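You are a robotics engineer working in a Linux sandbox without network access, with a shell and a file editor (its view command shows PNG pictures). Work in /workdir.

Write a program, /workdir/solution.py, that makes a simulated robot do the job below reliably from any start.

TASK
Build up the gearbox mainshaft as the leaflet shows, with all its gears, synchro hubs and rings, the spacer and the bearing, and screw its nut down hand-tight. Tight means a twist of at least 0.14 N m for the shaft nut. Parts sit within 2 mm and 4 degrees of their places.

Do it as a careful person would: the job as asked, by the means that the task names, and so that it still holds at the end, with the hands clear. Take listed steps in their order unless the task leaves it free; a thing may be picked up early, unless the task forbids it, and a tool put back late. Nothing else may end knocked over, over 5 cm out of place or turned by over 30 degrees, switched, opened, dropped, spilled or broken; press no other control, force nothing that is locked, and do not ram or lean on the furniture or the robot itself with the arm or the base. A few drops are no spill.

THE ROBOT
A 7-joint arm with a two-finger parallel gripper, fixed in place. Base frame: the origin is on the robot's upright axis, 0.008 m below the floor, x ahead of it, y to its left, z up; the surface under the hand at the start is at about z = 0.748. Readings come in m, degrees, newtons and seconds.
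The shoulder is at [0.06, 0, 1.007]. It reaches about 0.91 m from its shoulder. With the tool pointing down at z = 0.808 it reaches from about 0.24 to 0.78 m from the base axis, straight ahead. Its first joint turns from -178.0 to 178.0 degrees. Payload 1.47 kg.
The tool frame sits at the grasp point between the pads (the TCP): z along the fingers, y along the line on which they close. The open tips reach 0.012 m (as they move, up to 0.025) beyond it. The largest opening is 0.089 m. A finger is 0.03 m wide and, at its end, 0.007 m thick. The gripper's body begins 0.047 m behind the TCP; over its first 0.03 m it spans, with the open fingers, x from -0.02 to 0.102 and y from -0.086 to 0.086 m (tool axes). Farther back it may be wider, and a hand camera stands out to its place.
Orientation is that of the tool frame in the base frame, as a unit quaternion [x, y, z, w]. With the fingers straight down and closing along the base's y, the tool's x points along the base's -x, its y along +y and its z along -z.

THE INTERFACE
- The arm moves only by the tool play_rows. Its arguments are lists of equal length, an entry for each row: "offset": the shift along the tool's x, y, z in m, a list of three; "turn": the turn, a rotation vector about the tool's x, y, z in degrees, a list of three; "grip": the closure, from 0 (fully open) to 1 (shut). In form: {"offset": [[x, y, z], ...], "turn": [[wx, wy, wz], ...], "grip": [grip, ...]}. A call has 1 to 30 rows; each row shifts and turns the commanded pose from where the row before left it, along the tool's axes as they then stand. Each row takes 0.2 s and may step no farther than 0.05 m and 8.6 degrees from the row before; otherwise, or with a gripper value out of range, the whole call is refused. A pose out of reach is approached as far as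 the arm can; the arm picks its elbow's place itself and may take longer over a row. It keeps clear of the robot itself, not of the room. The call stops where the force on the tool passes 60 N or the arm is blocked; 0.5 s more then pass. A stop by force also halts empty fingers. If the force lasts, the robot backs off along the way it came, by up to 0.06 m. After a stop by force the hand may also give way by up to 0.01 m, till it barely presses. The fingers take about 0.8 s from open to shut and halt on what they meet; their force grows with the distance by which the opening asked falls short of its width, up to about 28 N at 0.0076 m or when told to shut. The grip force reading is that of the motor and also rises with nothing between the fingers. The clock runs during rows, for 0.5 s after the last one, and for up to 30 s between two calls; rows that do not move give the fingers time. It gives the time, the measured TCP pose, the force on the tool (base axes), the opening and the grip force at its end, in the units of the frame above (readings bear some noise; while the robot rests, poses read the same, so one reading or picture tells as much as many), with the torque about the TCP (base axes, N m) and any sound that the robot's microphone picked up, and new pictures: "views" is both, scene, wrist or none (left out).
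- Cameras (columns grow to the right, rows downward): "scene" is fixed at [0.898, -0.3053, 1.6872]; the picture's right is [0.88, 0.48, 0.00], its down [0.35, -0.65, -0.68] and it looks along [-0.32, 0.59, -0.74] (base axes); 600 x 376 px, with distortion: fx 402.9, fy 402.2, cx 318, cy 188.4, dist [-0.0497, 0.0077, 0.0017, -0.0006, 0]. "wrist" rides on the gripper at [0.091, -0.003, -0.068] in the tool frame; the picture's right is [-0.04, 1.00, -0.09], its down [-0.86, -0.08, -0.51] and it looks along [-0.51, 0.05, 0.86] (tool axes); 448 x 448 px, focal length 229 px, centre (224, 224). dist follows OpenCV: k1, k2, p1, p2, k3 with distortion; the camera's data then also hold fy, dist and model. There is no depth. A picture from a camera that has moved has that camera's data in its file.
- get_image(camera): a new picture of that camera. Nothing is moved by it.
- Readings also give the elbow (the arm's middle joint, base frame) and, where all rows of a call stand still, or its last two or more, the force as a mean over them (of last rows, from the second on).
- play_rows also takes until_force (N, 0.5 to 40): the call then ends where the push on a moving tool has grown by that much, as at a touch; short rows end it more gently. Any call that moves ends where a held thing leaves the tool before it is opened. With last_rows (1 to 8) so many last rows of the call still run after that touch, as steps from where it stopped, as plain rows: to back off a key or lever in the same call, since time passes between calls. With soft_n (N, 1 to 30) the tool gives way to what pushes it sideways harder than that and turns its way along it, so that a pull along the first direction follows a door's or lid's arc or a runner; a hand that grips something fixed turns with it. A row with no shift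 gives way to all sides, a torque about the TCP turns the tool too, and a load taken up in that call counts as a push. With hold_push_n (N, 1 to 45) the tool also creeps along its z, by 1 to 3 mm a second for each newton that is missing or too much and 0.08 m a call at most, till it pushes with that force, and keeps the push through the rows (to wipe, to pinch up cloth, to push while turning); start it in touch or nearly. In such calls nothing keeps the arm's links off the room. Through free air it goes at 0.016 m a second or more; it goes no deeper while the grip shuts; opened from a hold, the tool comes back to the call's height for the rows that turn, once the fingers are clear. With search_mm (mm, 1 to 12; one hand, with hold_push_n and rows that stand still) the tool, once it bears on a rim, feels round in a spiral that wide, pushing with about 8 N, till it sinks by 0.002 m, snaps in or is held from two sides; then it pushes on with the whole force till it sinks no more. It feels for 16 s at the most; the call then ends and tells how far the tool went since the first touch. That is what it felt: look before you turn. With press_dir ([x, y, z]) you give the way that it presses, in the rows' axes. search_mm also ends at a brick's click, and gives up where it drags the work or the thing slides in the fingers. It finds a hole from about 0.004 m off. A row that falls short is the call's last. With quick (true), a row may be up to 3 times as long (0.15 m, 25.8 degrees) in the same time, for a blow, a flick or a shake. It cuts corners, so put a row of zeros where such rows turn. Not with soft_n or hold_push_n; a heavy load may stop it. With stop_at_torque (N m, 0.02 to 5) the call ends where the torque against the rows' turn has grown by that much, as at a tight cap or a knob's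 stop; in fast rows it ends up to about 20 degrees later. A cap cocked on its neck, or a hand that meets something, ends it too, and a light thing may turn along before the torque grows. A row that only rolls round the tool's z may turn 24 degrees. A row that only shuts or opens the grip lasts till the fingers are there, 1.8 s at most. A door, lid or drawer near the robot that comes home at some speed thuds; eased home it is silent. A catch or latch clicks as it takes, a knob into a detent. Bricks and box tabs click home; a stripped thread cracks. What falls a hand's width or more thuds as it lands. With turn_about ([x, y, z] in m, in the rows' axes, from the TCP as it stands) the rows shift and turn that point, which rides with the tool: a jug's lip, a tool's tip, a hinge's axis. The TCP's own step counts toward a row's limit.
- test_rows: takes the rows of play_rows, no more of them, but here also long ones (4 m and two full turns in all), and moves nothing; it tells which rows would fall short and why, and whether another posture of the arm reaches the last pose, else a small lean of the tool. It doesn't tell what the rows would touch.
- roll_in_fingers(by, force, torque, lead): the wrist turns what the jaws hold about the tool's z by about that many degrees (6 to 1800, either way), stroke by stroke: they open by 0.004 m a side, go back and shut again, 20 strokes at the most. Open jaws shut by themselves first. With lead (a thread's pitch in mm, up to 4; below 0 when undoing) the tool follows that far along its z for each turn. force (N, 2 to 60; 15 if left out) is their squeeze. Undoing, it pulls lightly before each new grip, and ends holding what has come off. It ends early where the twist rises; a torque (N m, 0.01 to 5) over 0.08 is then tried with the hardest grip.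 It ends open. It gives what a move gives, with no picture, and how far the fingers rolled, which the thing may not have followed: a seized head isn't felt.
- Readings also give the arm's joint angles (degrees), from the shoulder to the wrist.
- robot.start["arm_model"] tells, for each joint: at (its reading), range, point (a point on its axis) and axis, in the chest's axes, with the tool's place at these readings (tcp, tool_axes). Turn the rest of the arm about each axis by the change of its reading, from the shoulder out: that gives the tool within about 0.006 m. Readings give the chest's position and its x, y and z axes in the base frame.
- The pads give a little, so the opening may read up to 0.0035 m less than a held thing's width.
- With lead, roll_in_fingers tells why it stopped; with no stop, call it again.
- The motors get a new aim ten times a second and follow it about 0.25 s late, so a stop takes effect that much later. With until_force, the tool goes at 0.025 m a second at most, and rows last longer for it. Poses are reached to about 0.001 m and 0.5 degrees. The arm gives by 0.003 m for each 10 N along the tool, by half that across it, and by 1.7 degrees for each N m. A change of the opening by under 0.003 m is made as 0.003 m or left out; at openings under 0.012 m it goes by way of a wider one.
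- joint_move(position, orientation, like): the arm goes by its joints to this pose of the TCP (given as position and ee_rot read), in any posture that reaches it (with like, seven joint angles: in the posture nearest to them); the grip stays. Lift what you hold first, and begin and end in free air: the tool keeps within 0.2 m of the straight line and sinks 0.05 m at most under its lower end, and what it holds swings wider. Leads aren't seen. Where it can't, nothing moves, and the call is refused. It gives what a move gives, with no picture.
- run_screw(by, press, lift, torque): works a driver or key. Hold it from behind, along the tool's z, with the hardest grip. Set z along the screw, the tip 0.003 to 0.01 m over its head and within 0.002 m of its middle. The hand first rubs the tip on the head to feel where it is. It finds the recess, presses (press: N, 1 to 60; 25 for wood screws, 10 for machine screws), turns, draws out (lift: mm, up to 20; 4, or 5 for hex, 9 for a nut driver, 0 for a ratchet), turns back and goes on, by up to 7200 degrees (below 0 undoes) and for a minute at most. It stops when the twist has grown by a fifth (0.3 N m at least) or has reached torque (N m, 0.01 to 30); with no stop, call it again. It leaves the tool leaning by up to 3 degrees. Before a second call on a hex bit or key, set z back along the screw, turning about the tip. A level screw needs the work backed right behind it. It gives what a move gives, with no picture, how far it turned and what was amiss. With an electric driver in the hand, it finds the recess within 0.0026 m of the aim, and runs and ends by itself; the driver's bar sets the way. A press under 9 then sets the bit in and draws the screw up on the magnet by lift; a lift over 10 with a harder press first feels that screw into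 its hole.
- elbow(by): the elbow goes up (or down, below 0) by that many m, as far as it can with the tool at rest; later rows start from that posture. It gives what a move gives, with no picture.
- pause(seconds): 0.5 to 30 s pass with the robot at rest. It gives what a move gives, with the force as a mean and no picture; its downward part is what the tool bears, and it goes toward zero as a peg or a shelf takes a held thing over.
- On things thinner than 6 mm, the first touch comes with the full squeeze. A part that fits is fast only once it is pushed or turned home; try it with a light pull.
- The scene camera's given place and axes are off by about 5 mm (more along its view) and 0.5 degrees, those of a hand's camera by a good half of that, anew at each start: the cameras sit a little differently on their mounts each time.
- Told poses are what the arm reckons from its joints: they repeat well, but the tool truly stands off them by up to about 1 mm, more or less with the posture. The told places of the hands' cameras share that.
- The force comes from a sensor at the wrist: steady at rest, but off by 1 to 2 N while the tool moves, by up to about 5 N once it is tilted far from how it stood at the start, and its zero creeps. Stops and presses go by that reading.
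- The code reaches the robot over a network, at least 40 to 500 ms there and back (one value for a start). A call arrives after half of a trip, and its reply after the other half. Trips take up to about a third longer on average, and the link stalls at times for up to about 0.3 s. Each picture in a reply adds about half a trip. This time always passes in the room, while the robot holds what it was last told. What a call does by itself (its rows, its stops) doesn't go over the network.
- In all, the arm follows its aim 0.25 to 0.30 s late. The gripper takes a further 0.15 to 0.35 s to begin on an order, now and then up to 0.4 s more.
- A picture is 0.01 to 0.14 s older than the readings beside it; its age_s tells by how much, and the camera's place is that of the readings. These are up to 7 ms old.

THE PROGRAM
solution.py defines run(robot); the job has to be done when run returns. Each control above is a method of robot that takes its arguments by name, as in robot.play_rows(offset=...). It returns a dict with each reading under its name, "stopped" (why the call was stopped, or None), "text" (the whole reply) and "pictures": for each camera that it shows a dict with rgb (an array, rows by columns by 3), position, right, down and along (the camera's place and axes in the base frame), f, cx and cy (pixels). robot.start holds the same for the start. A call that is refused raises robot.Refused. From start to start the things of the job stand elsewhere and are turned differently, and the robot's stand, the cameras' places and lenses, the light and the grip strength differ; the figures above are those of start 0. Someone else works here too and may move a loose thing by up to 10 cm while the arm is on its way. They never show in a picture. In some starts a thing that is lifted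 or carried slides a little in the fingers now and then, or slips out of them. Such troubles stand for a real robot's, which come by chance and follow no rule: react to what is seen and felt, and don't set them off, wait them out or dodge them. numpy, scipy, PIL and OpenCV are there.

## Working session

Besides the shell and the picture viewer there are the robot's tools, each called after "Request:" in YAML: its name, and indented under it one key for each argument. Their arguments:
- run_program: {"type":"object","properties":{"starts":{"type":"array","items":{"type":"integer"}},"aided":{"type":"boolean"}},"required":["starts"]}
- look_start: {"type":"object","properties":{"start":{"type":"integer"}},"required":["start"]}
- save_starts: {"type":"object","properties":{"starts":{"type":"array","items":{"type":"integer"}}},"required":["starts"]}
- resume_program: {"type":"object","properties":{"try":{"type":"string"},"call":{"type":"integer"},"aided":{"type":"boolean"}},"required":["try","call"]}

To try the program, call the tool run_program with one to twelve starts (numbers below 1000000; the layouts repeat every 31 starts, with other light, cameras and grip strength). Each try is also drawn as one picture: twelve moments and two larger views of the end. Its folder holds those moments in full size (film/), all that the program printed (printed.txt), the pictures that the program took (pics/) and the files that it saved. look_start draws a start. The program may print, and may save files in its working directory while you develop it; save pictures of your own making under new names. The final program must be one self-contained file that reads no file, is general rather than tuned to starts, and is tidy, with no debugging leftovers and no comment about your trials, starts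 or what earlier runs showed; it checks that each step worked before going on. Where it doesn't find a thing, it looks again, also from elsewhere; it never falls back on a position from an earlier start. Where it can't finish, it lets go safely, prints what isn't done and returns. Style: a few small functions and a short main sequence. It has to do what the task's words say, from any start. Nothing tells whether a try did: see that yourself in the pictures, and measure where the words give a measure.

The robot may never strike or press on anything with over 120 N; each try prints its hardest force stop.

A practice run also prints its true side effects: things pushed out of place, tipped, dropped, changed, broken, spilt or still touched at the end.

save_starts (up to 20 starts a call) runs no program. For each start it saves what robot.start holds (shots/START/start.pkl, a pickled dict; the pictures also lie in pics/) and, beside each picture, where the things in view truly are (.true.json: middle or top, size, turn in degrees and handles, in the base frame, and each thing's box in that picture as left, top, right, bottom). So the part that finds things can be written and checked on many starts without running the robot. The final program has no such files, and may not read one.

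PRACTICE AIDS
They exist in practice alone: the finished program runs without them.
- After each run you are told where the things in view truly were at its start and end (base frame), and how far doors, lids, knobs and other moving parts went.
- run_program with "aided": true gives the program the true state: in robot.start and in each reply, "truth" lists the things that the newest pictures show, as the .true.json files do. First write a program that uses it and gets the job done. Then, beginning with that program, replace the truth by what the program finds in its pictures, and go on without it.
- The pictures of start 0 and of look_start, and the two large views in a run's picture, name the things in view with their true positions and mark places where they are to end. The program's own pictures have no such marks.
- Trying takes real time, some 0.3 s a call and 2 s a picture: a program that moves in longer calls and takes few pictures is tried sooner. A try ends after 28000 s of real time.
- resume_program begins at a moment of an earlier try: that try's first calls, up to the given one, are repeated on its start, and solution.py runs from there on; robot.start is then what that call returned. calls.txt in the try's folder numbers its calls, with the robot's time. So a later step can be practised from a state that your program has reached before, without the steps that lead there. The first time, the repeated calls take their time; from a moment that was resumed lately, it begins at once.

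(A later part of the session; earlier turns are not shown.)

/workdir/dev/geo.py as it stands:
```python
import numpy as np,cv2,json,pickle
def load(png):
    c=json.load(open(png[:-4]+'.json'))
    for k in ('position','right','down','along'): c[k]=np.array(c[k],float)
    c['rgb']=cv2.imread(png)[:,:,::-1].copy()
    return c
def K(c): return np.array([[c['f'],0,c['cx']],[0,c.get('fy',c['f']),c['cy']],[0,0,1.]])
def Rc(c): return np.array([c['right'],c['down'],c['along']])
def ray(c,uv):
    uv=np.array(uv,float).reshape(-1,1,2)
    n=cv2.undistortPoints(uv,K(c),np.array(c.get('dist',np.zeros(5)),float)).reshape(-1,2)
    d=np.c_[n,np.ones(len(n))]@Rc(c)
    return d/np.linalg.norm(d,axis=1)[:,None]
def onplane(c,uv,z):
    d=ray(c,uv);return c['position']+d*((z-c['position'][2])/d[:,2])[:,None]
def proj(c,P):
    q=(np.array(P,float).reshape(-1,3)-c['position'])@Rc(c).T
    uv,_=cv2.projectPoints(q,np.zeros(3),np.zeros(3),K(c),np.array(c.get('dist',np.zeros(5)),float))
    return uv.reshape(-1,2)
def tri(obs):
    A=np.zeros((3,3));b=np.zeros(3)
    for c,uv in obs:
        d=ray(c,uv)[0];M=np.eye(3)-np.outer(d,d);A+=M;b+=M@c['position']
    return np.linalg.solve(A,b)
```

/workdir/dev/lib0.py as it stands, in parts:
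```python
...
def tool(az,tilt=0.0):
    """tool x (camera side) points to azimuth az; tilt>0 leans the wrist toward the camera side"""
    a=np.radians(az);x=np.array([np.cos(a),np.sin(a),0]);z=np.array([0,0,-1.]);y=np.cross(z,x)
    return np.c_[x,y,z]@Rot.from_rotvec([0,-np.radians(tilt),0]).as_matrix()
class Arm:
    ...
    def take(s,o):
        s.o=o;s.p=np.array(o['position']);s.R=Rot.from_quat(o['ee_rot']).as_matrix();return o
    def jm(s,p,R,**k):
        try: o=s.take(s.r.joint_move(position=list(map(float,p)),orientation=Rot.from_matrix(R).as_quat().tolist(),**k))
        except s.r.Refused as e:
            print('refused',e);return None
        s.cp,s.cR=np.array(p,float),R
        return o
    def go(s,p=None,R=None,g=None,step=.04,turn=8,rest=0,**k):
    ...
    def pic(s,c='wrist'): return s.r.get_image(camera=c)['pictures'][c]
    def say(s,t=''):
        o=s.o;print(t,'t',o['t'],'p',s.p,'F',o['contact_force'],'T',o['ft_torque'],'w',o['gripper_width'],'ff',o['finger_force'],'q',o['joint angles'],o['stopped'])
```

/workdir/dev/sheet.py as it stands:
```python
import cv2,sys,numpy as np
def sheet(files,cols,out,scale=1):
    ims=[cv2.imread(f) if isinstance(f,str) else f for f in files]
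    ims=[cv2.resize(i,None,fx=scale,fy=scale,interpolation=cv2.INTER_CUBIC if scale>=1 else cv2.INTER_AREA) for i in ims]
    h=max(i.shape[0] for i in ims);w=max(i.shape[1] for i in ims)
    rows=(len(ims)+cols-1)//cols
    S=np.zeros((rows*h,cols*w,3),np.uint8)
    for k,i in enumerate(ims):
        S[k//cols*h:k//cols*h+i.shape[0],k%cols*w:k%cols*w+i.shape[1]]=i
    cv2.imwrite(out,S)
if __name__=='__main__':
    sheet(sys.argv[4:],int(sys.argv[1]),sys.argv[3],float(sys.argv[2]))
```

View /workdir/dev/s1.png

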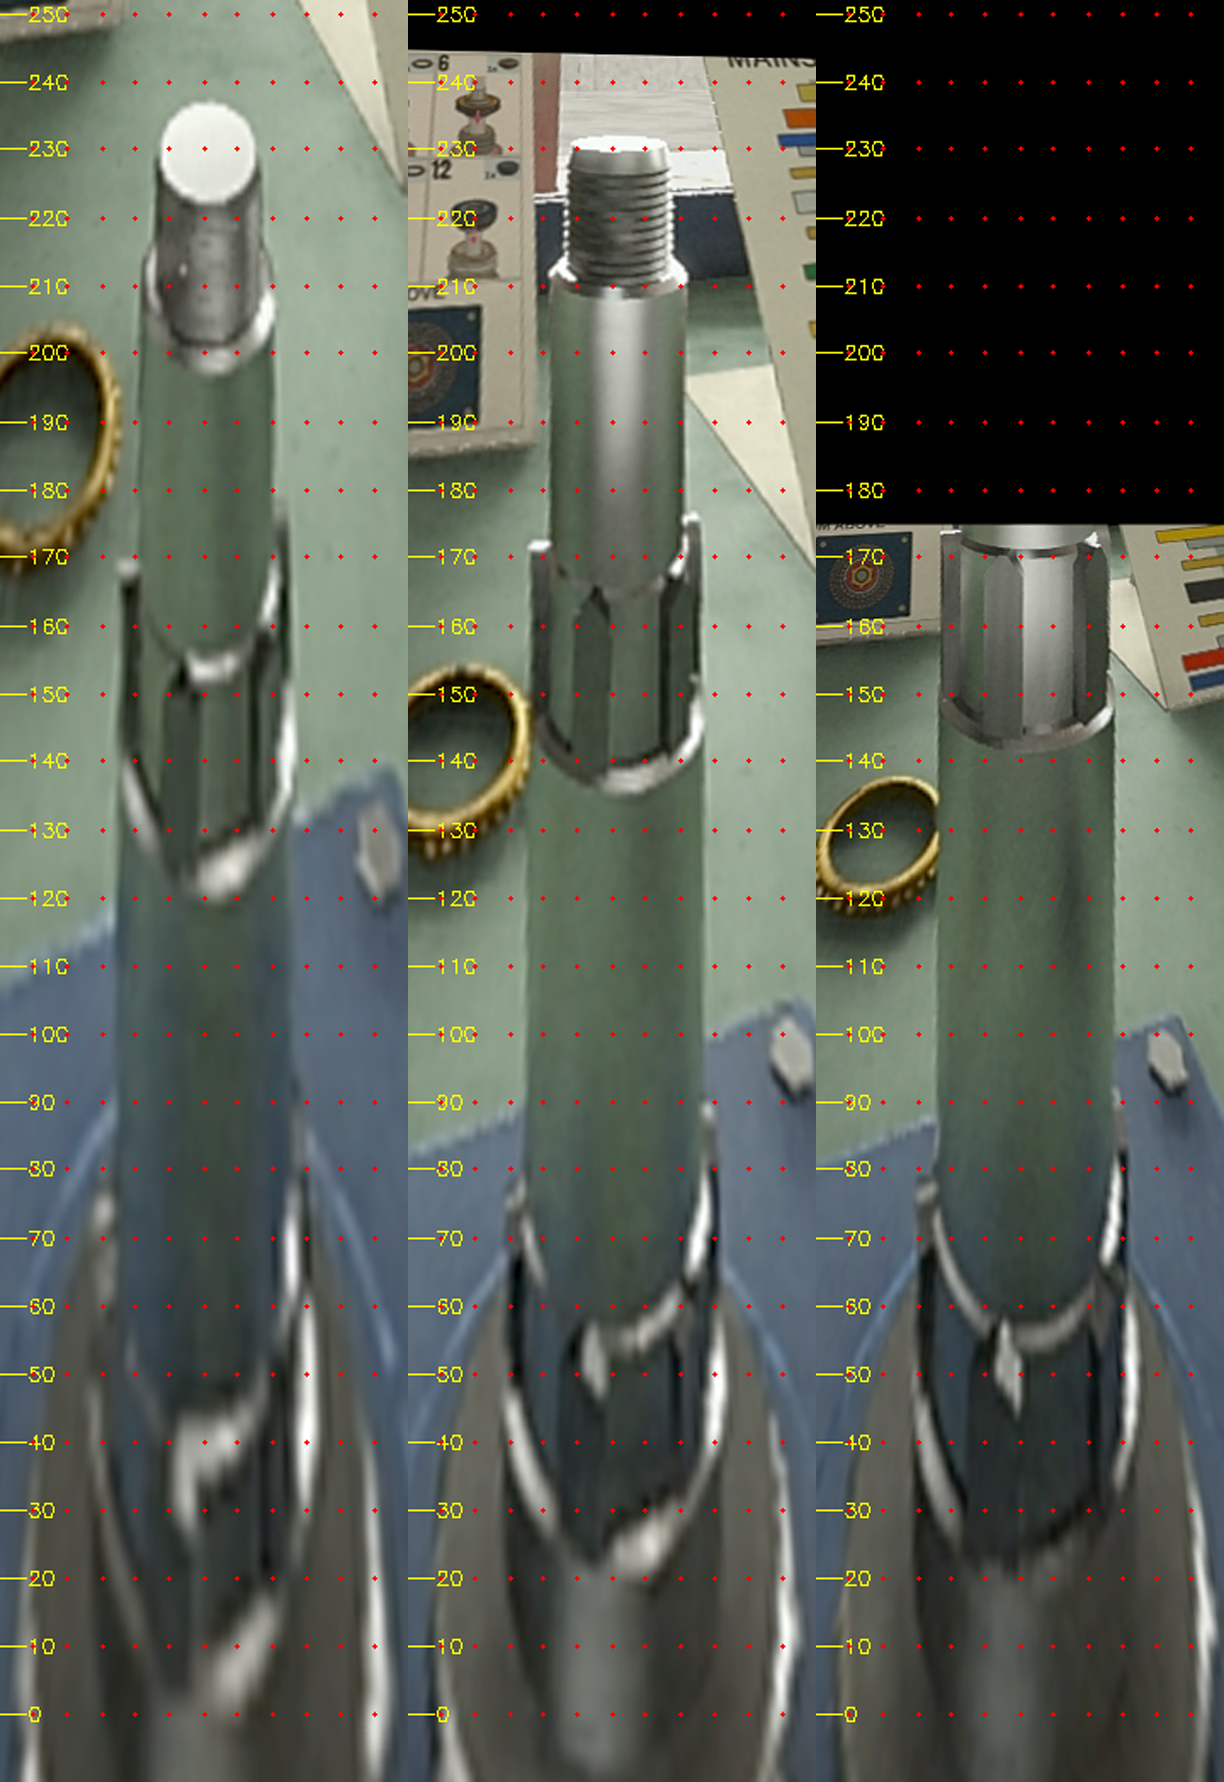

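```bash
cd /workdir; cat dev/lib0.py > solution.py; cat >> solution.py <<'E'
def run(robot):
    A=Arm(robot)
    S=np.array([.4749,.4126,.748])
    sc=robot.start['pictures']['scene']
    P=sc['position']+sc['along']*.36
    # gripper side-on to the scene camera
    z=sc['right'];y=sc['along'];x=np.cross(y,z)
    A.jm([.45,0,1.3],tool(0,-60),like=[0,0,0,80,0,20,0])
    for R in (np.c_[-x,-y,z],np.c_[y,-x,z]):
        R=Rot.from_matrix(R).as_matrix()
        A.jm(P+z*.1,R);A.say('show');A.pic('scene')
    F=np.array([.56,.16,.748])
    A.jm([.45,0,1.2],tool(0,0),like=[0,0,0,80,0,80,0])
    az=-80
    A.jm(F+[0,0,.15],tool(az,0),like=[16,20,0,100,0,50,100]);A.say()
    F=np.array([.71,.06,.748]);az=-60
    for g,t,h in ((0,0,.025),(.25,0,.03),(.45,0,.03),(.7,0,.035),(1,0,.035),(.45,-20,.035),(.45,-40,.035),(.45,10,.04),(.45,20,.04),(.45,30,.04),(.45,38,.05),(.45,46,.06),(.45,55,.07)):
        if t>0: az=-130;F=np.array([.71,.13,.748])
        A.go(F+[0,0,.08],tool(az,t),g=g,rest=3)
        A.go(F+[0,0,h],tool(az,t))
        A.go(F+[0,0,0],tool(az,t),until_force=2,step=.002)
        o=A.take(robot.pause(seconds=.5))
        print(g,t,'h %.4f'%(A.p[2]-.748),'tilt %.1f'%np.degrees(np.arccos(-A.R[2,2])),o['contact_force'],o['ft_torque'],o['gripper_width'],o['joint angles'])
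        A.go(F+[0,0,.08],tool(az,t))
    A.go([.6,.2,1.05],tool(-90,0),g=.3)
    for t in (30,38,46):
        az=-60;u=np.array([np.cos(np.radians(az)),np.sin(np.radians(az)),0])
        A.go(S+u*.06+[0,0,.3],tool(az,t));A.go(S+u*.06+[0,0,.1],tool(az,t));A.go(S+u*.02+[0,0,.1],tool(az,t),views='wrist')
        A.go(S-u*.03+[0,0,.1],tool(az,t),until_force=2,step=.002)
        o=A.take(robot.pause(seconds=.5))
        print(t,'d %.4f'%((A.p-S)@u),A.p-S,o['contact_force'],o['ft_torque'],o['joint angles'])
        A.go(S+u*.06+[0,0,.1],tool(az,t))
E
```

```text
(no output)
```

Request:
run_program:
  starts: [0]

```text
start 0: the program ran to its end; ended at 153 s after 91 calls; force stops 0; side effects: none; picture: runs/005_start0/film.png
truly, at the start (base frame, m): red ringed gear middle [0.276, 0.409, 0.761], turned -134.0 degrees; synchro ring middle [0.387, 0.649, 0.753], turned -159.0 degrees; black synchro hub middle [0.437, 0.289, 0.759], turned 135.0 degrees; synchro ring middle [0.532, 0.538, 0.753], turned -141.0 degrees; yellow ringed gear middle [0.765, 0.219, 0.765], turned 155.0 degrees; spacer collar middle [0.195, 0.513, 0.753], turned 33.0 degrees; green ringed gear middle [0.517, 0.294, 0.76], turned -20.0 degrees; synchro ring middle [0.648, 0.202, 0.753], turned -4.0 degrees; silver synchro hub middle [0.322, 0.568, 0.759], turned 26.0 degrees; synchro ring middle [0.643, 0.286, 0.753], turned -95.0 degrees; blue ringed gear middle [0.689, 0.378, 0.76], turned 116.0 degrees; ball bearing middle [0.779, 0.083, 0.755], turned -86.0 degrees; shaft nut middle [0.379, 0.465, 0.755], turned 83.0 degrees
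truly, at the end (base frame, m): red ringed gear middle [0.276, 0.409, 0.761], turned -134.0 degrees; synchro ring middle [0.387, 0.649, 0.753], turned -159.0 degrees; black synchro hub middle [0.437, 0.289, 0.759], turned 135.0 degrees; synchro ring middle [0.532, 0.538, 0.753], turned -141.0 degrees; yellow ringed gear middle [0.765, 0.219, 0.765], turned 155.0 degrees; spacer collar middle [0.195, 0.513, 0.753], turned 33.0 degrees; green ringed gear middle [0.517, 0.294, 0.76], turned -20.0 degrees; synchro ring middle [0.648, 0.202, 0.753], turned -4.0 degrees; silver synchro hub middle [0.322, 0.568, 0.759], turned 26.0 degrees; synchro ring middle [0.643, 0.286, 0.753], turned -95.0 degrees; blue ringed gear middle [0.689, 0.378, 0.76], turned 116.0 degrees; ball bearing middle [0.779, 0.083, 0.755], turned -86.0 degrees; shaft nut middle [0.379, 0.465, 0.755], turned 83.0 degrees; mainshaft chart middle [0.903, 0.453, 0.872], turned -32.0 degrees
refused it found no way there; nothing moved
show t 4.8 p [ 0.4497 -0.0004  1.2997] F [0.0, 0.3, 0.1] T [-0.01, 0.01, -0.03] w 0.089 ff 0.0 q [75.2, -36.8, -26.9, 100.3, 120.8, -68.9, -134.3] None
refused it found no way there; nothing moved
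show t 4.8 p [ 0.4497 -0.0004  1.2997] F [0.0, 0.3, 0.1] T [-0.01, 0.01, -0.03] w 0.089 ff 0.0 q [75.2, -36.8, -26.9, 100.3, 120.8, -68.9, -134.3] None
 t 13.4 p [0.5597 0.1599 0.8978] F [-0.1, -0.2, 0.0] T [0.03, -0.02, -0.01] w 0.089 ff 0.0 q [19.5, 14.3, -1.9, 110.8, 0.7, 54.8, 97.3] None
0 0 h 0.0261 tilt 0.2 [-0.4, -0.2, 0.5] [0.01, -0.04, 0.0] 0.089 [6.4, 48.9, -1.7, 77.1, 1.7, 54.2, 64.3]
0.25 0 h 0.0196 tilt 0.3 [-0.1, -0.2, 0.4] [0.01, 0.03, 0.0] 0.0669 [6.5, 49.1, -1.9, 78.1, 2.0, 52.6, 64.0]
0.45 0 h 0.0228 tilt 0.1 [0.1, -0.1, 0.2] [0.0, 0.01, 0.01] 0.0486 [6.8, 49.1, -2.2, 77.4, 2.3, 53.5, 63.9]
0.7 0 h 0.0251 tilt 0.3 [0.0, -0.1, 0.4] [-0.01, 0.0, -0.01] 0.0269 [7.2, 49.0, -2.7, 77.1, 2.4, 54.1, 64.4]
1 0 h 0.0244 tilt 0.2 [0.0, 0.3, 0.1] [-0.03, 0.0, -0.01] 0.0 [7.2, 48.9, -2.9, 77.5, 2.8, 53.7, 64.0]
0.45 -20 h 0.0266 tilt 19.6 [0.0, 0.0, 0.3] [-0.01, 0.02, 0.0] 0.0486 [20.7, 45.7, -13.8, 87.6, -13.2, 42.1, 81.1]
0.45 -40 h 0.0272 tilt 40.2 [-0.3, -0.1, 0.0] [0.0, -0.02, 0.04] 0.0486 [36.5, 49.2, -27.7, 91.9, -31.3, 38.2, 103.4]
0.45 10 h 0.0253 tilt 10.3 [0.2, 0.0, 0.8] [0.0, 0.04, 0.01] 0.0486 [18.9, 46.4, -11.8, 85.1, 22.0, 43.2, 125.9]
0.45 20 h 0.0269 tilt 20.0 [0.2, 0.1, 0.3] [-0.02, 0.06, 0.0] 0.0486 [13.9, 42.7, -5.8, 93.3, 32.0, 32.4, 114.5]
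0.45 30 h 0.0275 tilt 29.8 [0.5, 0.2, 0.2] [-0.01, 0.08, 0.01] 0.0486 [6.0, 40.9, 3.3, 98.7, 45.8, 24.4, 98.4]
0.45 38 h 0.0275 tilt 38.2 [0.4, 0.0, 0.6] [-0.03, 0.09, 0.03] 0.0486 [-2.2, 41.3, 12.4, 100.5, 60.4, 20.6, 81.0]
0.45 46 h 0.0268 tilt 46.0 [0.4, -0.4, 0.4] [0.0, 0.05, 0.05] 0.0486 [-9.5, 42.9, 19.9, 101.0, 75.8, 19.9, 62.4]
0.45 55 h 0.0255 tilt 54.7 [0.5, -0.1, 0.4] [-0.01, 0.06, 0.05] 0.0486 [-15.5, 44.9, 24.4, 101.3, 91.4, 24.0, 43.6]
30 d 0.0167 [ 0.0089 -0.0142  0.1006] [0.6, -0.8, 0.2] [0.08, 0.06, 0.04] [18.8, 29.2, 17.4, 103.4, 28.9, 49.8, 74.6]
38 d 0.0037 [ 0.0016 -0.0034  0.0992] [0.3, -0.5, 0.5] [0.03, 0.03, 0.01] [17.0, 30.9, 18.5, 103.2, 37.3, 51.4, 68.5]
46 d -0.0079 [-0.004   0.0068  0.1006] [0.0, -0.8, 0.3] [0.03, -0.02, -0.02] [14.5, 33.2, 20.1, 102.5, 45.3, 54.2, 61.6]
```

```bash
cd /workdir; python3 - <<'E'
import sys;sys.path.insert(0,'dev')
from sheet import *
import glob
a=cv2.resize(cv2.imread('shots/4/pics/000_scene.png')[180:330,450:600],(448,448),interpolation=cv2.INTER_CUBIC)
f=sorted(glob.glob('runs/005_start0/pics/*wrist.png'))[1:]
s=sorted(glob.glob('runs/005_start0/pics/*scene.png'))[1:2]
print(sorted(glob.glob('runs/005_start0/film/*')))
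e=cv2.imread(sorted(glob.glob('runs/005_start0/film/*'))[-1]);print(e.shape)
sheet([a]+f+s+[sorted(glob.glob('runs/005_start0/film/*'))[11]],3,'dev/s1.png',1)
E
```

```text
['runs/005_start0/film/00_0s.png', 'runs/005_start0/film/01_5s.png', 'runs/005_start0/film/02_22s.png', 'runs/005_start0/film/03_33s.png', 'runs/005_start0/film/04_46s.png', 'runs/005_start0/film/05_58s.png', 'runs/005_start0/film/06_76s.png', 'runs/005_start0/film/07_88s.png', 'runs/005_start0/film/08_99s.png', 'runs/005_start0/film/09_116s.png', 'runs/005_start0/film/10_140s.png', 'runs/005_start0/film/11_153s.png']
(400, 640, 3)
```

View /workdir/dev/s1.png

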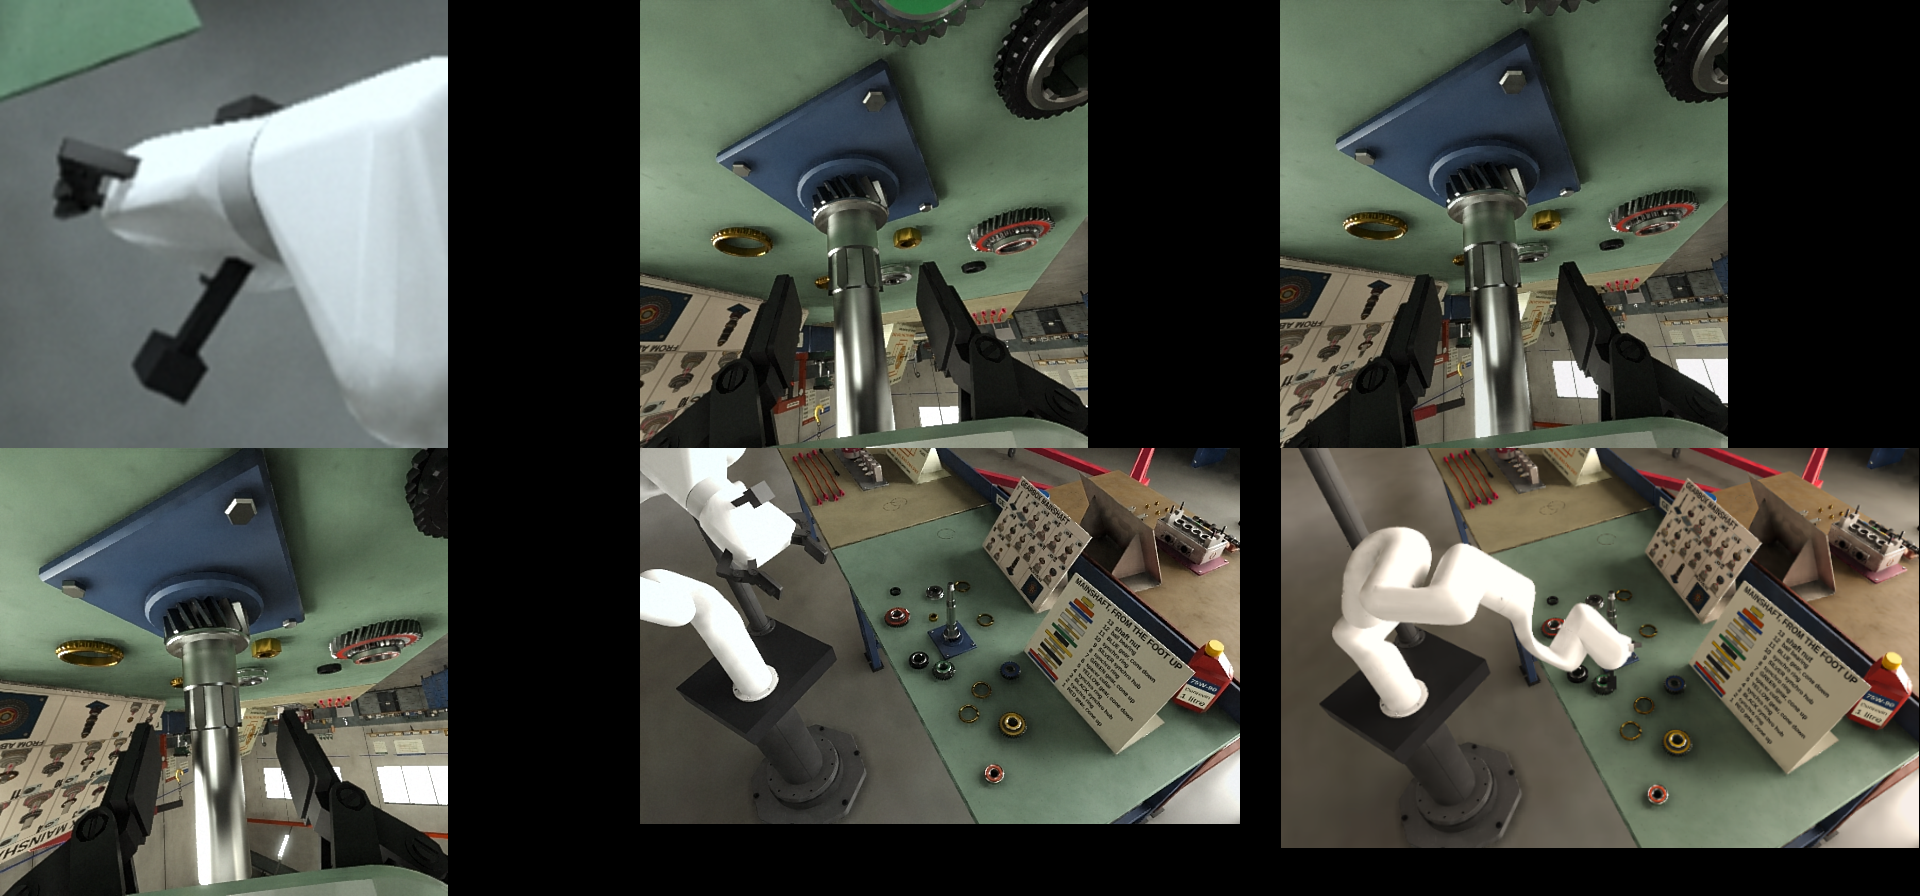

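```bash
cd /workdir; cat dev/lib0.py > solution.py; cat >> solution.py <<'E'
def run(robot):
    A=Arm(robot)
    S=np.array([.4749,.4126,.748])
    F=np.array([.25,.62,.748]);az=150
    A.jm([.3,.4,1.15],tool(50,0),like=[50,0,0,80,0,80,0])
    A.jm(F+[0,0,.2],tool(az,30),like=[80,20,0,100,-40,50,-60]);A.say()
    for g,t,h in ((0,0,.025),(.1,0,.025),(.45,38,.05),(.45,42,.05),(.45,46,.06),(.45,50,.07),(.45,58,.08)):
        A.go(F+[0,0,.09],tool(az,t),g=g,rest=3)
        A.go(F+[0,0,h],tool(az,t))
        o=A.go(F+[0,0,0],tool(az,t),until_force=4,step=.002)
        print(g,t,'h %.4f'%(A.p[2]-.748),'tilt %.1f'%np.degrees(np.arccos(-A.R[2,2])),o['contact_force'],o['ft_torque'],o['gripper_width'],o['stopped'])
        o=A.go(A.p-[0,0,.002],rest=3)
        print('   h %.4f'%(A.p[2]-.748),o['contact_force'],o['ft_torque'])
        o=A.go(rest=3)
        print('   h %.4f'%(A.p[2]-.748),o['contact_force'],o['ft_torque'])
        A.go(F+[0,0,.09],tool(az,t))
    print(o['text'])
    A.go([.35,.5,1.05],tool(150,40),g=.3)
    az=150;u=np.array([np.cos(np.radians(az)),np.sin(np.radians(az)),0]);t=40
    for dep in (.04,.05,.06,.07,.08,.09,.10,.12,.17):
        A.go(S+u*.02+[0,0,.23-dep],tool(az,t))
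        o=A.go(S-u*.04+[0,0,.23-dep],tool(az,t),until_force=4,step=.002)
        print(dep,'d %.4f'%((A.p-S)@u),A.p-S,o['contact_force'],o['stopped'])
        A.go(S+u*.02+[0,0,.23-dep],tool(az,t))
    A.go(S+u*.08+[0,0,.15],tool(az,t),g=0)
    def look(c,az):
        u=np.array([np.cos(np.radians(az)),np.sin(np.radians(az)),0]);p=np.array([*c,.748])+u*.005
        A.go(p+[0,0,.14],tool(az,50));A.go(p+[0,0,.052],tool(az,50),views='wrist',until_force=8);A.say(c);A.go(p+[0,0,.14],tool(az,50))
    look([.387,.649],160);look([.322,.568],150);look([.195,.513],160);look([.276,.409],170)
    A.go([.3,.35,1.08],tool(50,0));A.go([.5,.2,1.08],tool(-60,20))
    look([.437,.289],-90);look([.517,.294],-80);look([.648,.202],-100);look([.779,.083],-120);look([.765,.219],-115)
E
```

```text
(no output)
```

Request:
run_program:
  starts: [0]

```text
start 0: the program ran to its end; ended at 220 s after 103 calls; force stops 0; side effects: none; picture: runs/006_start0/film.png
truly, at the start (base frame, m): red ringed gear middle [0.276, 0.409, 0.761], turned -134.0 degrees; synchro ring middle [0.387, 0.649, 0.753], turned -159.0 degrees; black synchro hub middle [0.437, 0.289, 0.759], turned 135.0 degrees; synchro ring middle [0.532, 0.538, 0.753], turned -141.0 degrees; yellow ringed gear middle [0.765, 0.219, 0.765], turned 155.0 degrees; spacer collar middle [0.195, 0.513, 0.753], turned 33.0 degrees; green ringed gear middle [0.517, 0.294, 0.76], turned -20.0 degrees; synchro ring middle [0.648, 0.202, 0.753], turned -4.0 degrees; silver synchro hub middle [0.322, 0.568, 0.759], turned 26.0 degrees; synchro ring middle [0.643, 0.286, 0.753], turned -95.0 degrees; blue ringed gear middle [0.689, 0.378, 0.76], turned 116.0 degrees; ball bearing middle [0.779, 0.083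, 0.755], turned -86.0 degrees; shaft nut middle [0.379, 0.465, 0.755], turned 83.0 degrees
truly, at the end (base frame, m): red ringed gear middle [0.276, 0.409, 0.761], turned -134.0 degrees; synchro ring middle [0.387, 0.649, 0.753], turned -159.0 degrees; black synchro hub middle [0.437, 0.289, 0.759], turned 135.0 degrees; synchro ring middle [0.532, 0.538, 0.753], turned -141.0 degrees; yellow ringed gear middle [0.765, 0.219, 0.765], turned 155.0 degrees; spacer collar middle [0.195, 0.513, 0.753], turned 33.0 degrees; silver synchro hub middle [0.322, 0.568, 0.759], turned 26.0 degrees; synchro ring middle [0.643, 0.286, 0.753], turned -95.0 degrees; blue ringed gear middle [0.689, 0.378, 0.76], turned 116.0 degrees; ball bearing middle [0.779, 0.083, 0.755], turned -86.0 degrees; shaft nut middle [0.379, 0.465, 0.755], turned 83.0 degrees; mainshaft chart middle [0.903, 0.453, 0.872], turned -32.0 degrees
n the row's line, as far along as the tool got
0.08 d -0.0076 [ 0.0062 -0.0044  0.1497] [-0.8, -0.2, -0.2] stopped in row 17: the force on the tool changed by as much as was asked; the commanded pose now lies on the row's line, as far along as the tool got
0.09 d -0.0079 [ 0.007  -0.0037  0.1396] [-0.7, 0.3, 0.0] stopped in row 17: the force on the tool changed by as much as was asked; the commanded pose now lies on the row's line, as far along as the tool got
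0.1 d -0.0043 [ 0.0038 -0.002   0.1294] [-0.1, 0.1, -0.2] stopped in row 15: the force on the tool changed by as much as was asked; the commanded pose now lies on the row's line, as far along as the tool got
0.12 d -0.0027 [ 0.0026 -0.0008  0.1105] [0.1, 0.0, -0.1] stopped in row 15: the force on the tool changed by as much as was asked; the commanded pose now lies on the row's line, as far along as the tool got
0.17 d 0.0002 [-0.0002  0.0001  0.0598] [-0.9, 0.1, -0.7] stopped in row 13: the force on the tool changed by as much as was asked; the commanded pose now lies on the row's line, as far along as the tool got
[0.387, 0.649] t 149.7 p [0.3833 0.6443 0.8488] F [0.0, 0.0, -0.3] T [-0.01, -0.04, 0.0] w 0.089 ff 0.0 q [84.6, 80.7, -35.1, 23.1, -14.9, 84.9, -81.6] None
[0.322, 0.568] t 156.7 p [0.3182 0.5704 0.8   ] F [-0.2, 0.1, -0.2] T [-0.02, -0.03, 0.02] w 0.089 ff 0.0 q [95.0, 60.2, -23.6, 66.7, -26.9, 76.2, -59.5] None
[0.195, 0.513] t 164.0 p [0.1903 0.5152 0.7992] F [-0.1, 0.0, -0.1] T [0.01, -0.02, 0.01] w 0.089 ff 0.1 q [110.9, 42.2, -21.9, 97.7, -33.9, 67.7, -48.0] None
[0.276, 0.409] t 171.1 p [0.2708 0.4097 0.7997] F [-0.1, 0.1, -0.2] T [-0.01, -0.04, 0.0] w 0.089 ff 0.0 q [107.9, 23.3, -27.4, 129.4, -56.9, 49.0, -41.7] None
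[0.437, 0.289] t 186.4 p [0.4372 0.2844 0.7995] F [0.2, -0.2, 0.7] T [-0.04, 0.05, 0.04] w 0.089 ff 0.0 q [71.2, 25.6, -52.1, 136.6, 96.1, 63.4, 36.8] None
[0.517, 0.294] t 194.1 p [0.5184 0.2885 0.7996] F [0.4, -0.1, 0.4] T [-0.04, 0.04, 0.05] w 0.089 ff 0.1 q [57.3, 41.2, -48.4, 113.9, 87.8, 78.3, 40.3] None
[0.648, 0.202] t 201.3 p [0.6465 0.1971 0.8001] F [0.1, -0.2, 0.3] T [0.0, 0.01, 0.02] w 0.089 ff 0.0 q [42.8, 50.3, -48.8, 101.0, 95.9, 77.4, 50.4] None
[0.779, 0.083] t 208.9 p [0.7762 0.0782 0.7998] F [0.2, 0.2, 0.4] T [-0.05, 0.05, 0.02] w 0.089 ff 0.1 q [25.6, 62.7, -47.8, 79.0, 103.0, 72.2, 65.2] None
[0.765, 0.219] t 218.5 p [0.7629 0.2163 0.8007] F [0.1, 0.0, 0.3] T [-0.01, 0.03, 0.02] w 0.089 ff 0.1 q [37.1, 62.4, -46.3, 78.7, 104.5, 66.2, 68.9] None
```

```bash
cd /workdir; head -40 runs/006_start0/printed.txt | cut -c1-110 | grep -v chest; python3 - <<'E'
import sys;sys.path.insert(0,'dev')
from sheet import *
from geo import *
import glob
f=sorted(glob.glob('runs/006_start0/pics/*wrist.png'))[1:]
C=[[.387,.649],[.322,.568],[.195,.513],[.276,.409],[.437,.289],[.517,.294],[.648,.202],[.779,.083],[.765,.219]]
def side(c,top,z0,z1,res=.00016,half=.05):
    top=np.array([*top,0])
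    v=top-c['position'];v[2]=0;v/=np.linalg.norm(v);r=np.cross(v,[0,0,1])
    xs=np.arange(-half,half,res);zs=np.arange(z1,z0,-res)
    X,Z=np.meshgrid(xs,zs)
    P=top+X[...,None]*r+Z[...,None]*np.array([0,0,1])
    uv=proj(c,P).reshape(*X.shape,2).astype(np.float32)
    im=cv2.remap(c['rgb'][:,:,::-1],uv[...,0]-.5,uv[...,1]-.5,cv2.INTER_CUBIC)
    im=(255*(im/255.)**.6).astype(np.uint8)
    for x in range(-40,41,10):
        for h in range(0,45,10):
            y=int((z1-.748-h/1000)/res);cv2.circle(im,(int((x/1000+half)/res),y),2,(0,0,255),-1)
    return im
sheet([side(load(x),c,.728,.795) for x,c in zip(f,C)],3,'dev/s1.png',1)
E
```

```text
 t 6.2 p [0.2501 0.6207 0.9482] F [-0.2, 0.2, 0.0] T [-0.02, -0.02, -0.02] w 0.089 ff 0.0 q [86.4, 52.7, -7.5,
0 0 h 0.0124 tilt 0.1 [-0.3, 0.0, 0.9] [-0.03, -0.03, -0.01] 0.089 stopped in row 9: the force on the tool cha
   h 0.0124 [-0.4, -1.1, 3.6] [-0.12, 0.02, -0.01]
   h 0.0124 [-0.5, -1.1, 3.4] [-0.12, 0.02, -0.01]
0.1 0 h 0.0157 tilt 0.4 [0.1, -0.4, 0.9] [0.06, 0.01, 0.0] 0.08 stopped in row 8: the force on the tool change
   h 0.0156 [1.1, -0.2, 3.1] [0.01, 0.06, 0.02]
   h 0.0156 [0.9, 0.1, 3.0] [-0.04, 0.04, 0.0]
0.45 38 h 0.0273 tilt 38.0 [-0.1, 0.0, 0.5] [-0.01, -0.03, 0.0] 0.0486 stopped in row 15: the force on the too
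   h 0.0273 [-0.4, -1.5, 3.3] [-0.01, -0.02, 0.01]
   h 0.0273 [-0.6, -1.6, 3.5] [-0.01, -0.02, 0.02]
0.45 42 h 0.0271 tilt 41.8 [-0.4, -0.6, 1.0] [0.01, -0.01, 0.01] 0.0486 stopped in row 15: the force on the to
   h 0.0269 [-1.0, 0.1, 3.1] [0.0, -0.02, 0.0]
   h 0.0269 [-1.3, -0.1, 2.9] [0.01, -0.07, 0.04]
0.45 46 h 0.0269 tilt 46.0 [-0.1, -0.3, 0.7] [-0.02, -0.01, -0.01] 0.0486 stopped in row 20: the force on the 
   h 0.0268 [-0.4, -0.9, 3.3] [-0.05, -0.04, -0.04]
   h 0.0268 [-0.5, -1.0, 3.3] [-0.03, -0.05, -0.01]
0.45 50 h 0.0309 tilt 49.8 [-0.4, 0.2, 0.5] [0.01, 0.04, 0.01] 0.0486 stopped in row 23: the force on the tool
   h 0.0303 [-0.1, 1.1, 2.3] [0.17, 0.23, -0.11]
   h 0.0302 [-0.3, 0.9, 2.6] [0.15, 0.26, -0.08]
0.45 58 h 0.0445 tilt 56.0 [-0.1, 0.0, 0.2] [0.02, 0.02, 0.01] 0.0486 None
   h 0.0427 [-0.2, 0.1, -0.1] [-0.02, -0.03, 0.01]
   h 0.0427 [-0.1, -0.1, 0.0] [0.0, -0.01, 0.02]
t: 81.2
position: [0.2492, 0.6145, 0.7907]
ee_rot: [0.224, 0.854, -0.12, 0.454]
contact_force: [-0.1, -0.1, 0.0]
mean force: [-0.12, 0.06, -0.08]
ft_torque: [0.0, -0.01, 0.02]
gripper_width: 0.0486
finger_force: 0.0
joint angles: [99.3, 87.0, -47.7, 25.4, -2.3, 97.9, -67.3]
elbow: [0.051, 0.297, 0.9869]
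joints allow a turn about the tool's z of: [250.0, -110.0]
0.04 d -0.0216 [ 0.019  -0.0103  0.1912] [-1.0, -0.4, 0.5] stopped in row 24: the force on the tool changed by
0.05 d -0.0095 [ 0.0085 -0.0042  0.1803] [-0.8, 0.1, 0.0] stopped in row 19: the force on the tool changed by 
0.06 d -0.0099 [ 0.0087 -0.0048  0.1702] [-0.9, 0.0, 0.1] stopped in row 18: the force on the tool changed by 
0.07 d -0.0079 [ 0.0072 -0.0034  0.1608] [-0.7, -0.2, 0.3] stopped in row 18: the force on the tool changed by
0.08 d -0.0076 [ 0.0062 -0.0044  0.1497] [-0.8, -0.2, -0.2] stopped in row 17: the force on the tool changed b
```

View /workdir/dev/s1.png

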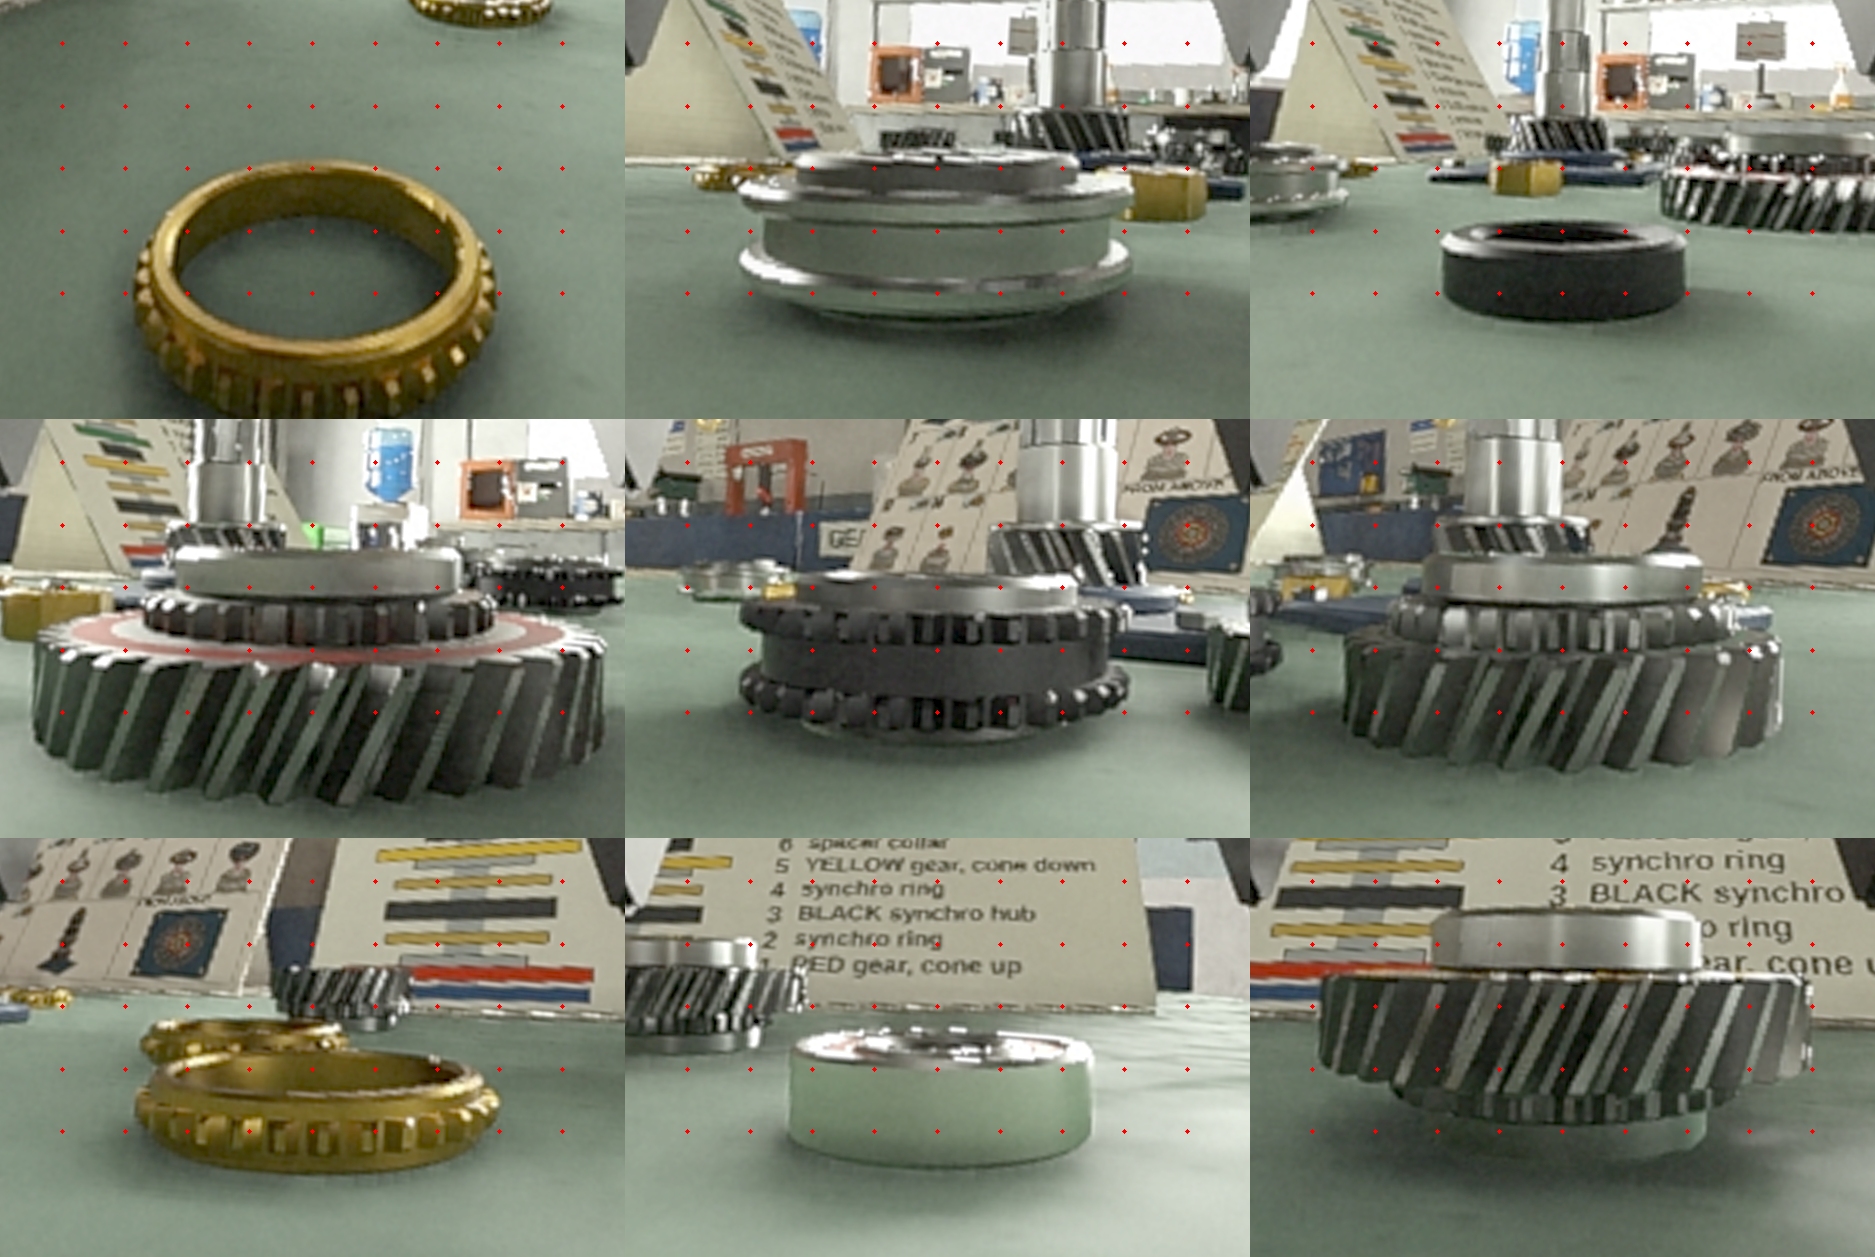

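```bash
cd /workdir
cat > dev/lib1.py <<'E'
import numpy as np, cv2, pickle
from scipy.spatial.transform import Rotation as Rot
np.set_printoptions(precision=4,suppress=True,linewidth=200)
UP=np.array([0,0,1.])
def heading(az): return np.array([np.cos(np.radians(az)),np.sin(np.radians(az)),0])
def axes(pose):
    x=heading(pose[3]);return np.c_[x,np.cross(-UP,x),-UP]@Rot.from_rotvec([0,-pose[4],0],degrees=True).as_matrix()
def tip(w): return np.interp(w,[0,.027,.0486,.067,.08,.089],[.0244,.0251,.0228,.0196,.0157,.0124])
def P(p,az,t): return np.r_[p,az,t]
def sh(pose,d): return pose+np.r_[d,0,0]
class Arm:
    def __init__(s,robot):
        s.r=robot;s.take(robot.start);s.w=.089;s.pose=None
    def take(s,o):
        s.o=o;s.p=np.array(o['position']);s.R=Rot.from_quat(o['ee_rot']).as_matrix();return o
    def jm(s,pose,like):
        o=s.take(s.r.joint_move(position=pose[:3].tolist(),orientation=Rot.from_matrix(axes(pose)).as_quat().tolist(),like=like));s.pose=pose.copy();return o
    def path(s,poses,w=None,rest=0,**k):
        if w is not None: s.w=w
        poses=[s.pose]+list(poses);poses+=[poses[-1]]*rest
        for i in range(0,len(poses)-1,30):
            ch=poses[i:i+31];Rs=[axes(p) for p in ch]
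            off=[(R.T@(b-a)[:3]).tolist() for R,a,b in zip(Rs,ch,ch[1:])]
            tr=[Rot.from_matrix(a.T@b).as_rotvec(degrees=True).tolist() for a,b in zip(Rs,Rs[1:])]
            o=s.take(s.r.play_rows(offset=off,turn=tr,grip=[float(np.clip(1-s.w/.089,0,1))]*len(off),**k))
            s.pose=ch[-1].copy()
            if o['stopped']:
                d=(ch[-1]-ch[0]);f=((s.p-ch[0][:3])@d[:3])/(d[:3]@d[:3]+1e-12);s.pose=ch[0]+f*d;break
        return o
    def go(s,pose=None,w=None,step=.04,turn=7,**k):
        pose=s.pose if pose is None else pose
        d=pose-s.pose;n=int(max(1,np.ceil(np.linalg.norm(d[:3])/step),np.ceil(np.hypot(*d[3:])/turn)))
        return s.path([s.pose+d*(i+1)/n for i in range(n)],w,**k)
    def pic(s,c='wrist'): return s.r.get_image(camera=c)['pictures'][c]
    def say(s,t=''):
        o=s.o;e=Rot.from_matrix(s.R@axes(s.pose).T).as_rotvec(degrees=True)
        print(t,'z %.1f'%(s.p[2]*1000-748),'e',np.round((s.p-s.pose[:3])*1000,1),np.round(e,1),'F',o.get('mean force',o['contact_force']),'T',o['ft_torque'],'w',o['gripper_width'],o['finger_force'],(o['stopped'] or '')[:40],[l for l in o['text'].split('\n') if 'sound' in l or 'heard' in l])
E
cat dev/lib1.py > solution.py; cat >> solution.py <<'E'
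def hold(c,az,t,w,d=.0015):
    """pose with the fingers' low corners at c"""
    a=np.radians(t);L=tip(w)
    return P(np.array(c)+heading(az)*(L*np.sin(a)-.015*np.cos(a)+d)+UP*(L*np.cos(a)+.015*np.sin(a)),az,t)
def tr(o,name,c):
    T=[t for t in o['truth'] if name in t['name'] and np.hypot(*(np.array(t['centre'])-c)[:2])<.05]
    print('   truth',[(t['centre'],t['tilt'],t['yaw'],t['foot_top_z']) for t in T])
def run(robot):
    A=Arm(robot);Z=.748;T=42
    S=np.array([.4749,.4126,Z])
    like={170:[70,10,0,110,-70,50,-70],-85:[15,10,0,110,70,50,70]}
    rows=[];val=[]
    for az in (-85,170):
        A.jm(hold(S+UP*.33,az,T,.04),like[az]);A.say('jm');print(A.o['joint angles'])
        for h in (.19,.11):
            p=hold(S+UP*h,az,T,.04,.001);A.go(p,w=.045,rest=2);A.say('at')
            y=axes(p)[:,1];v=[]
            for sg in (1,-1):
                A.go(sh(p,y*sg*.02),until_force=4,step=.002);v.append(A.p@y);A.go(p)
            print(az,h,'centre',(np.mean(v)-S@y)*1000,'play',(v[0]-v[1])*1000,A.o['gripper_width'])
        rows.append(y[:2]);val.append(np.mean(v))
        A.go(hold(S+UP*.33,az,T,.04))
    S[:2]=np.linalg.solve(rows,val);print(S)
    for name,c,az,paz,dia,gz,seat in (('red',[.276,.409],170,170,.044,.0198,.032),('synchro ring',[.387,.649],190,170,.055,.001,.051),('black',[.437,.289],-110,-85,.06,.003,.058)):
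        c=np.array([*c,Z]);A.jm(hold(S+UP*.33,paz,T,.04),like[paz])
        g=hold(c+UP*gz,az,T,dia)
        A.go(sh(g,UP*.2-heading(55)*.05),w=dia+.014);A.go(sh(g,UP*.03));A.go(g,until_force=5,step=.004);A.say(name)
        o=A.go(w=0,views='wrist');A.say('shut');tr(o,name,c)
        A.go(sh(g,UP*.05),step=.02,rest=3);A.say('lift')
        up=sh(g,UP*.27);up[:2]=S[:2]+(up[:2]-S[:2])/np.linalg.norm(up[:2]-S[:2])*.11
        A.go(up);print(A.o['joint angles'])
        o=A.go(hold(S+UP*(.24+gz),paz,T,dia),rest=3,views='wrist');A.say('over');tr(o,name,S)
        o=A.go(hold(S+UP*(seat+gz-.004),paz,T,dia),until_force=7,step=.008,views='wrist');A.say('down');tr(o,name,S)
        print('   above seat',(A.p[2]-hold(S+UP*(seat+gz),paz,T,dia)[2])*1000)
        if name=='black':
            for k in range(1,14):
                h=A.p[2]-hold(S+UP*(seat+gz),paz,T,dia)[2]
                if h<.003: break
                A.go(sh(A.pose,UP*(.026-h)));A.go(hold(S+UP*(seat+gz+.026),paz-5*k,T,dia))
                A.go(hold(S+UP*(seat+gz-.004),paz-5*k,T,dia),until_force=6,step=.002);A.say('%d %.1f'%(k,(A.p[2]-hold(S+UP*(seat+gz),paz,T,dia)[2])*1000))
        o=A.go(w=dia+.014,views='wrist');A.say('open');tr(o,name,S)
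        A.go(sh(A.pose,heading(A.pose[3])*.02+UP*.02));A.go(sh(A.pose,UP*.25))
E
```

```text
(no output)
```

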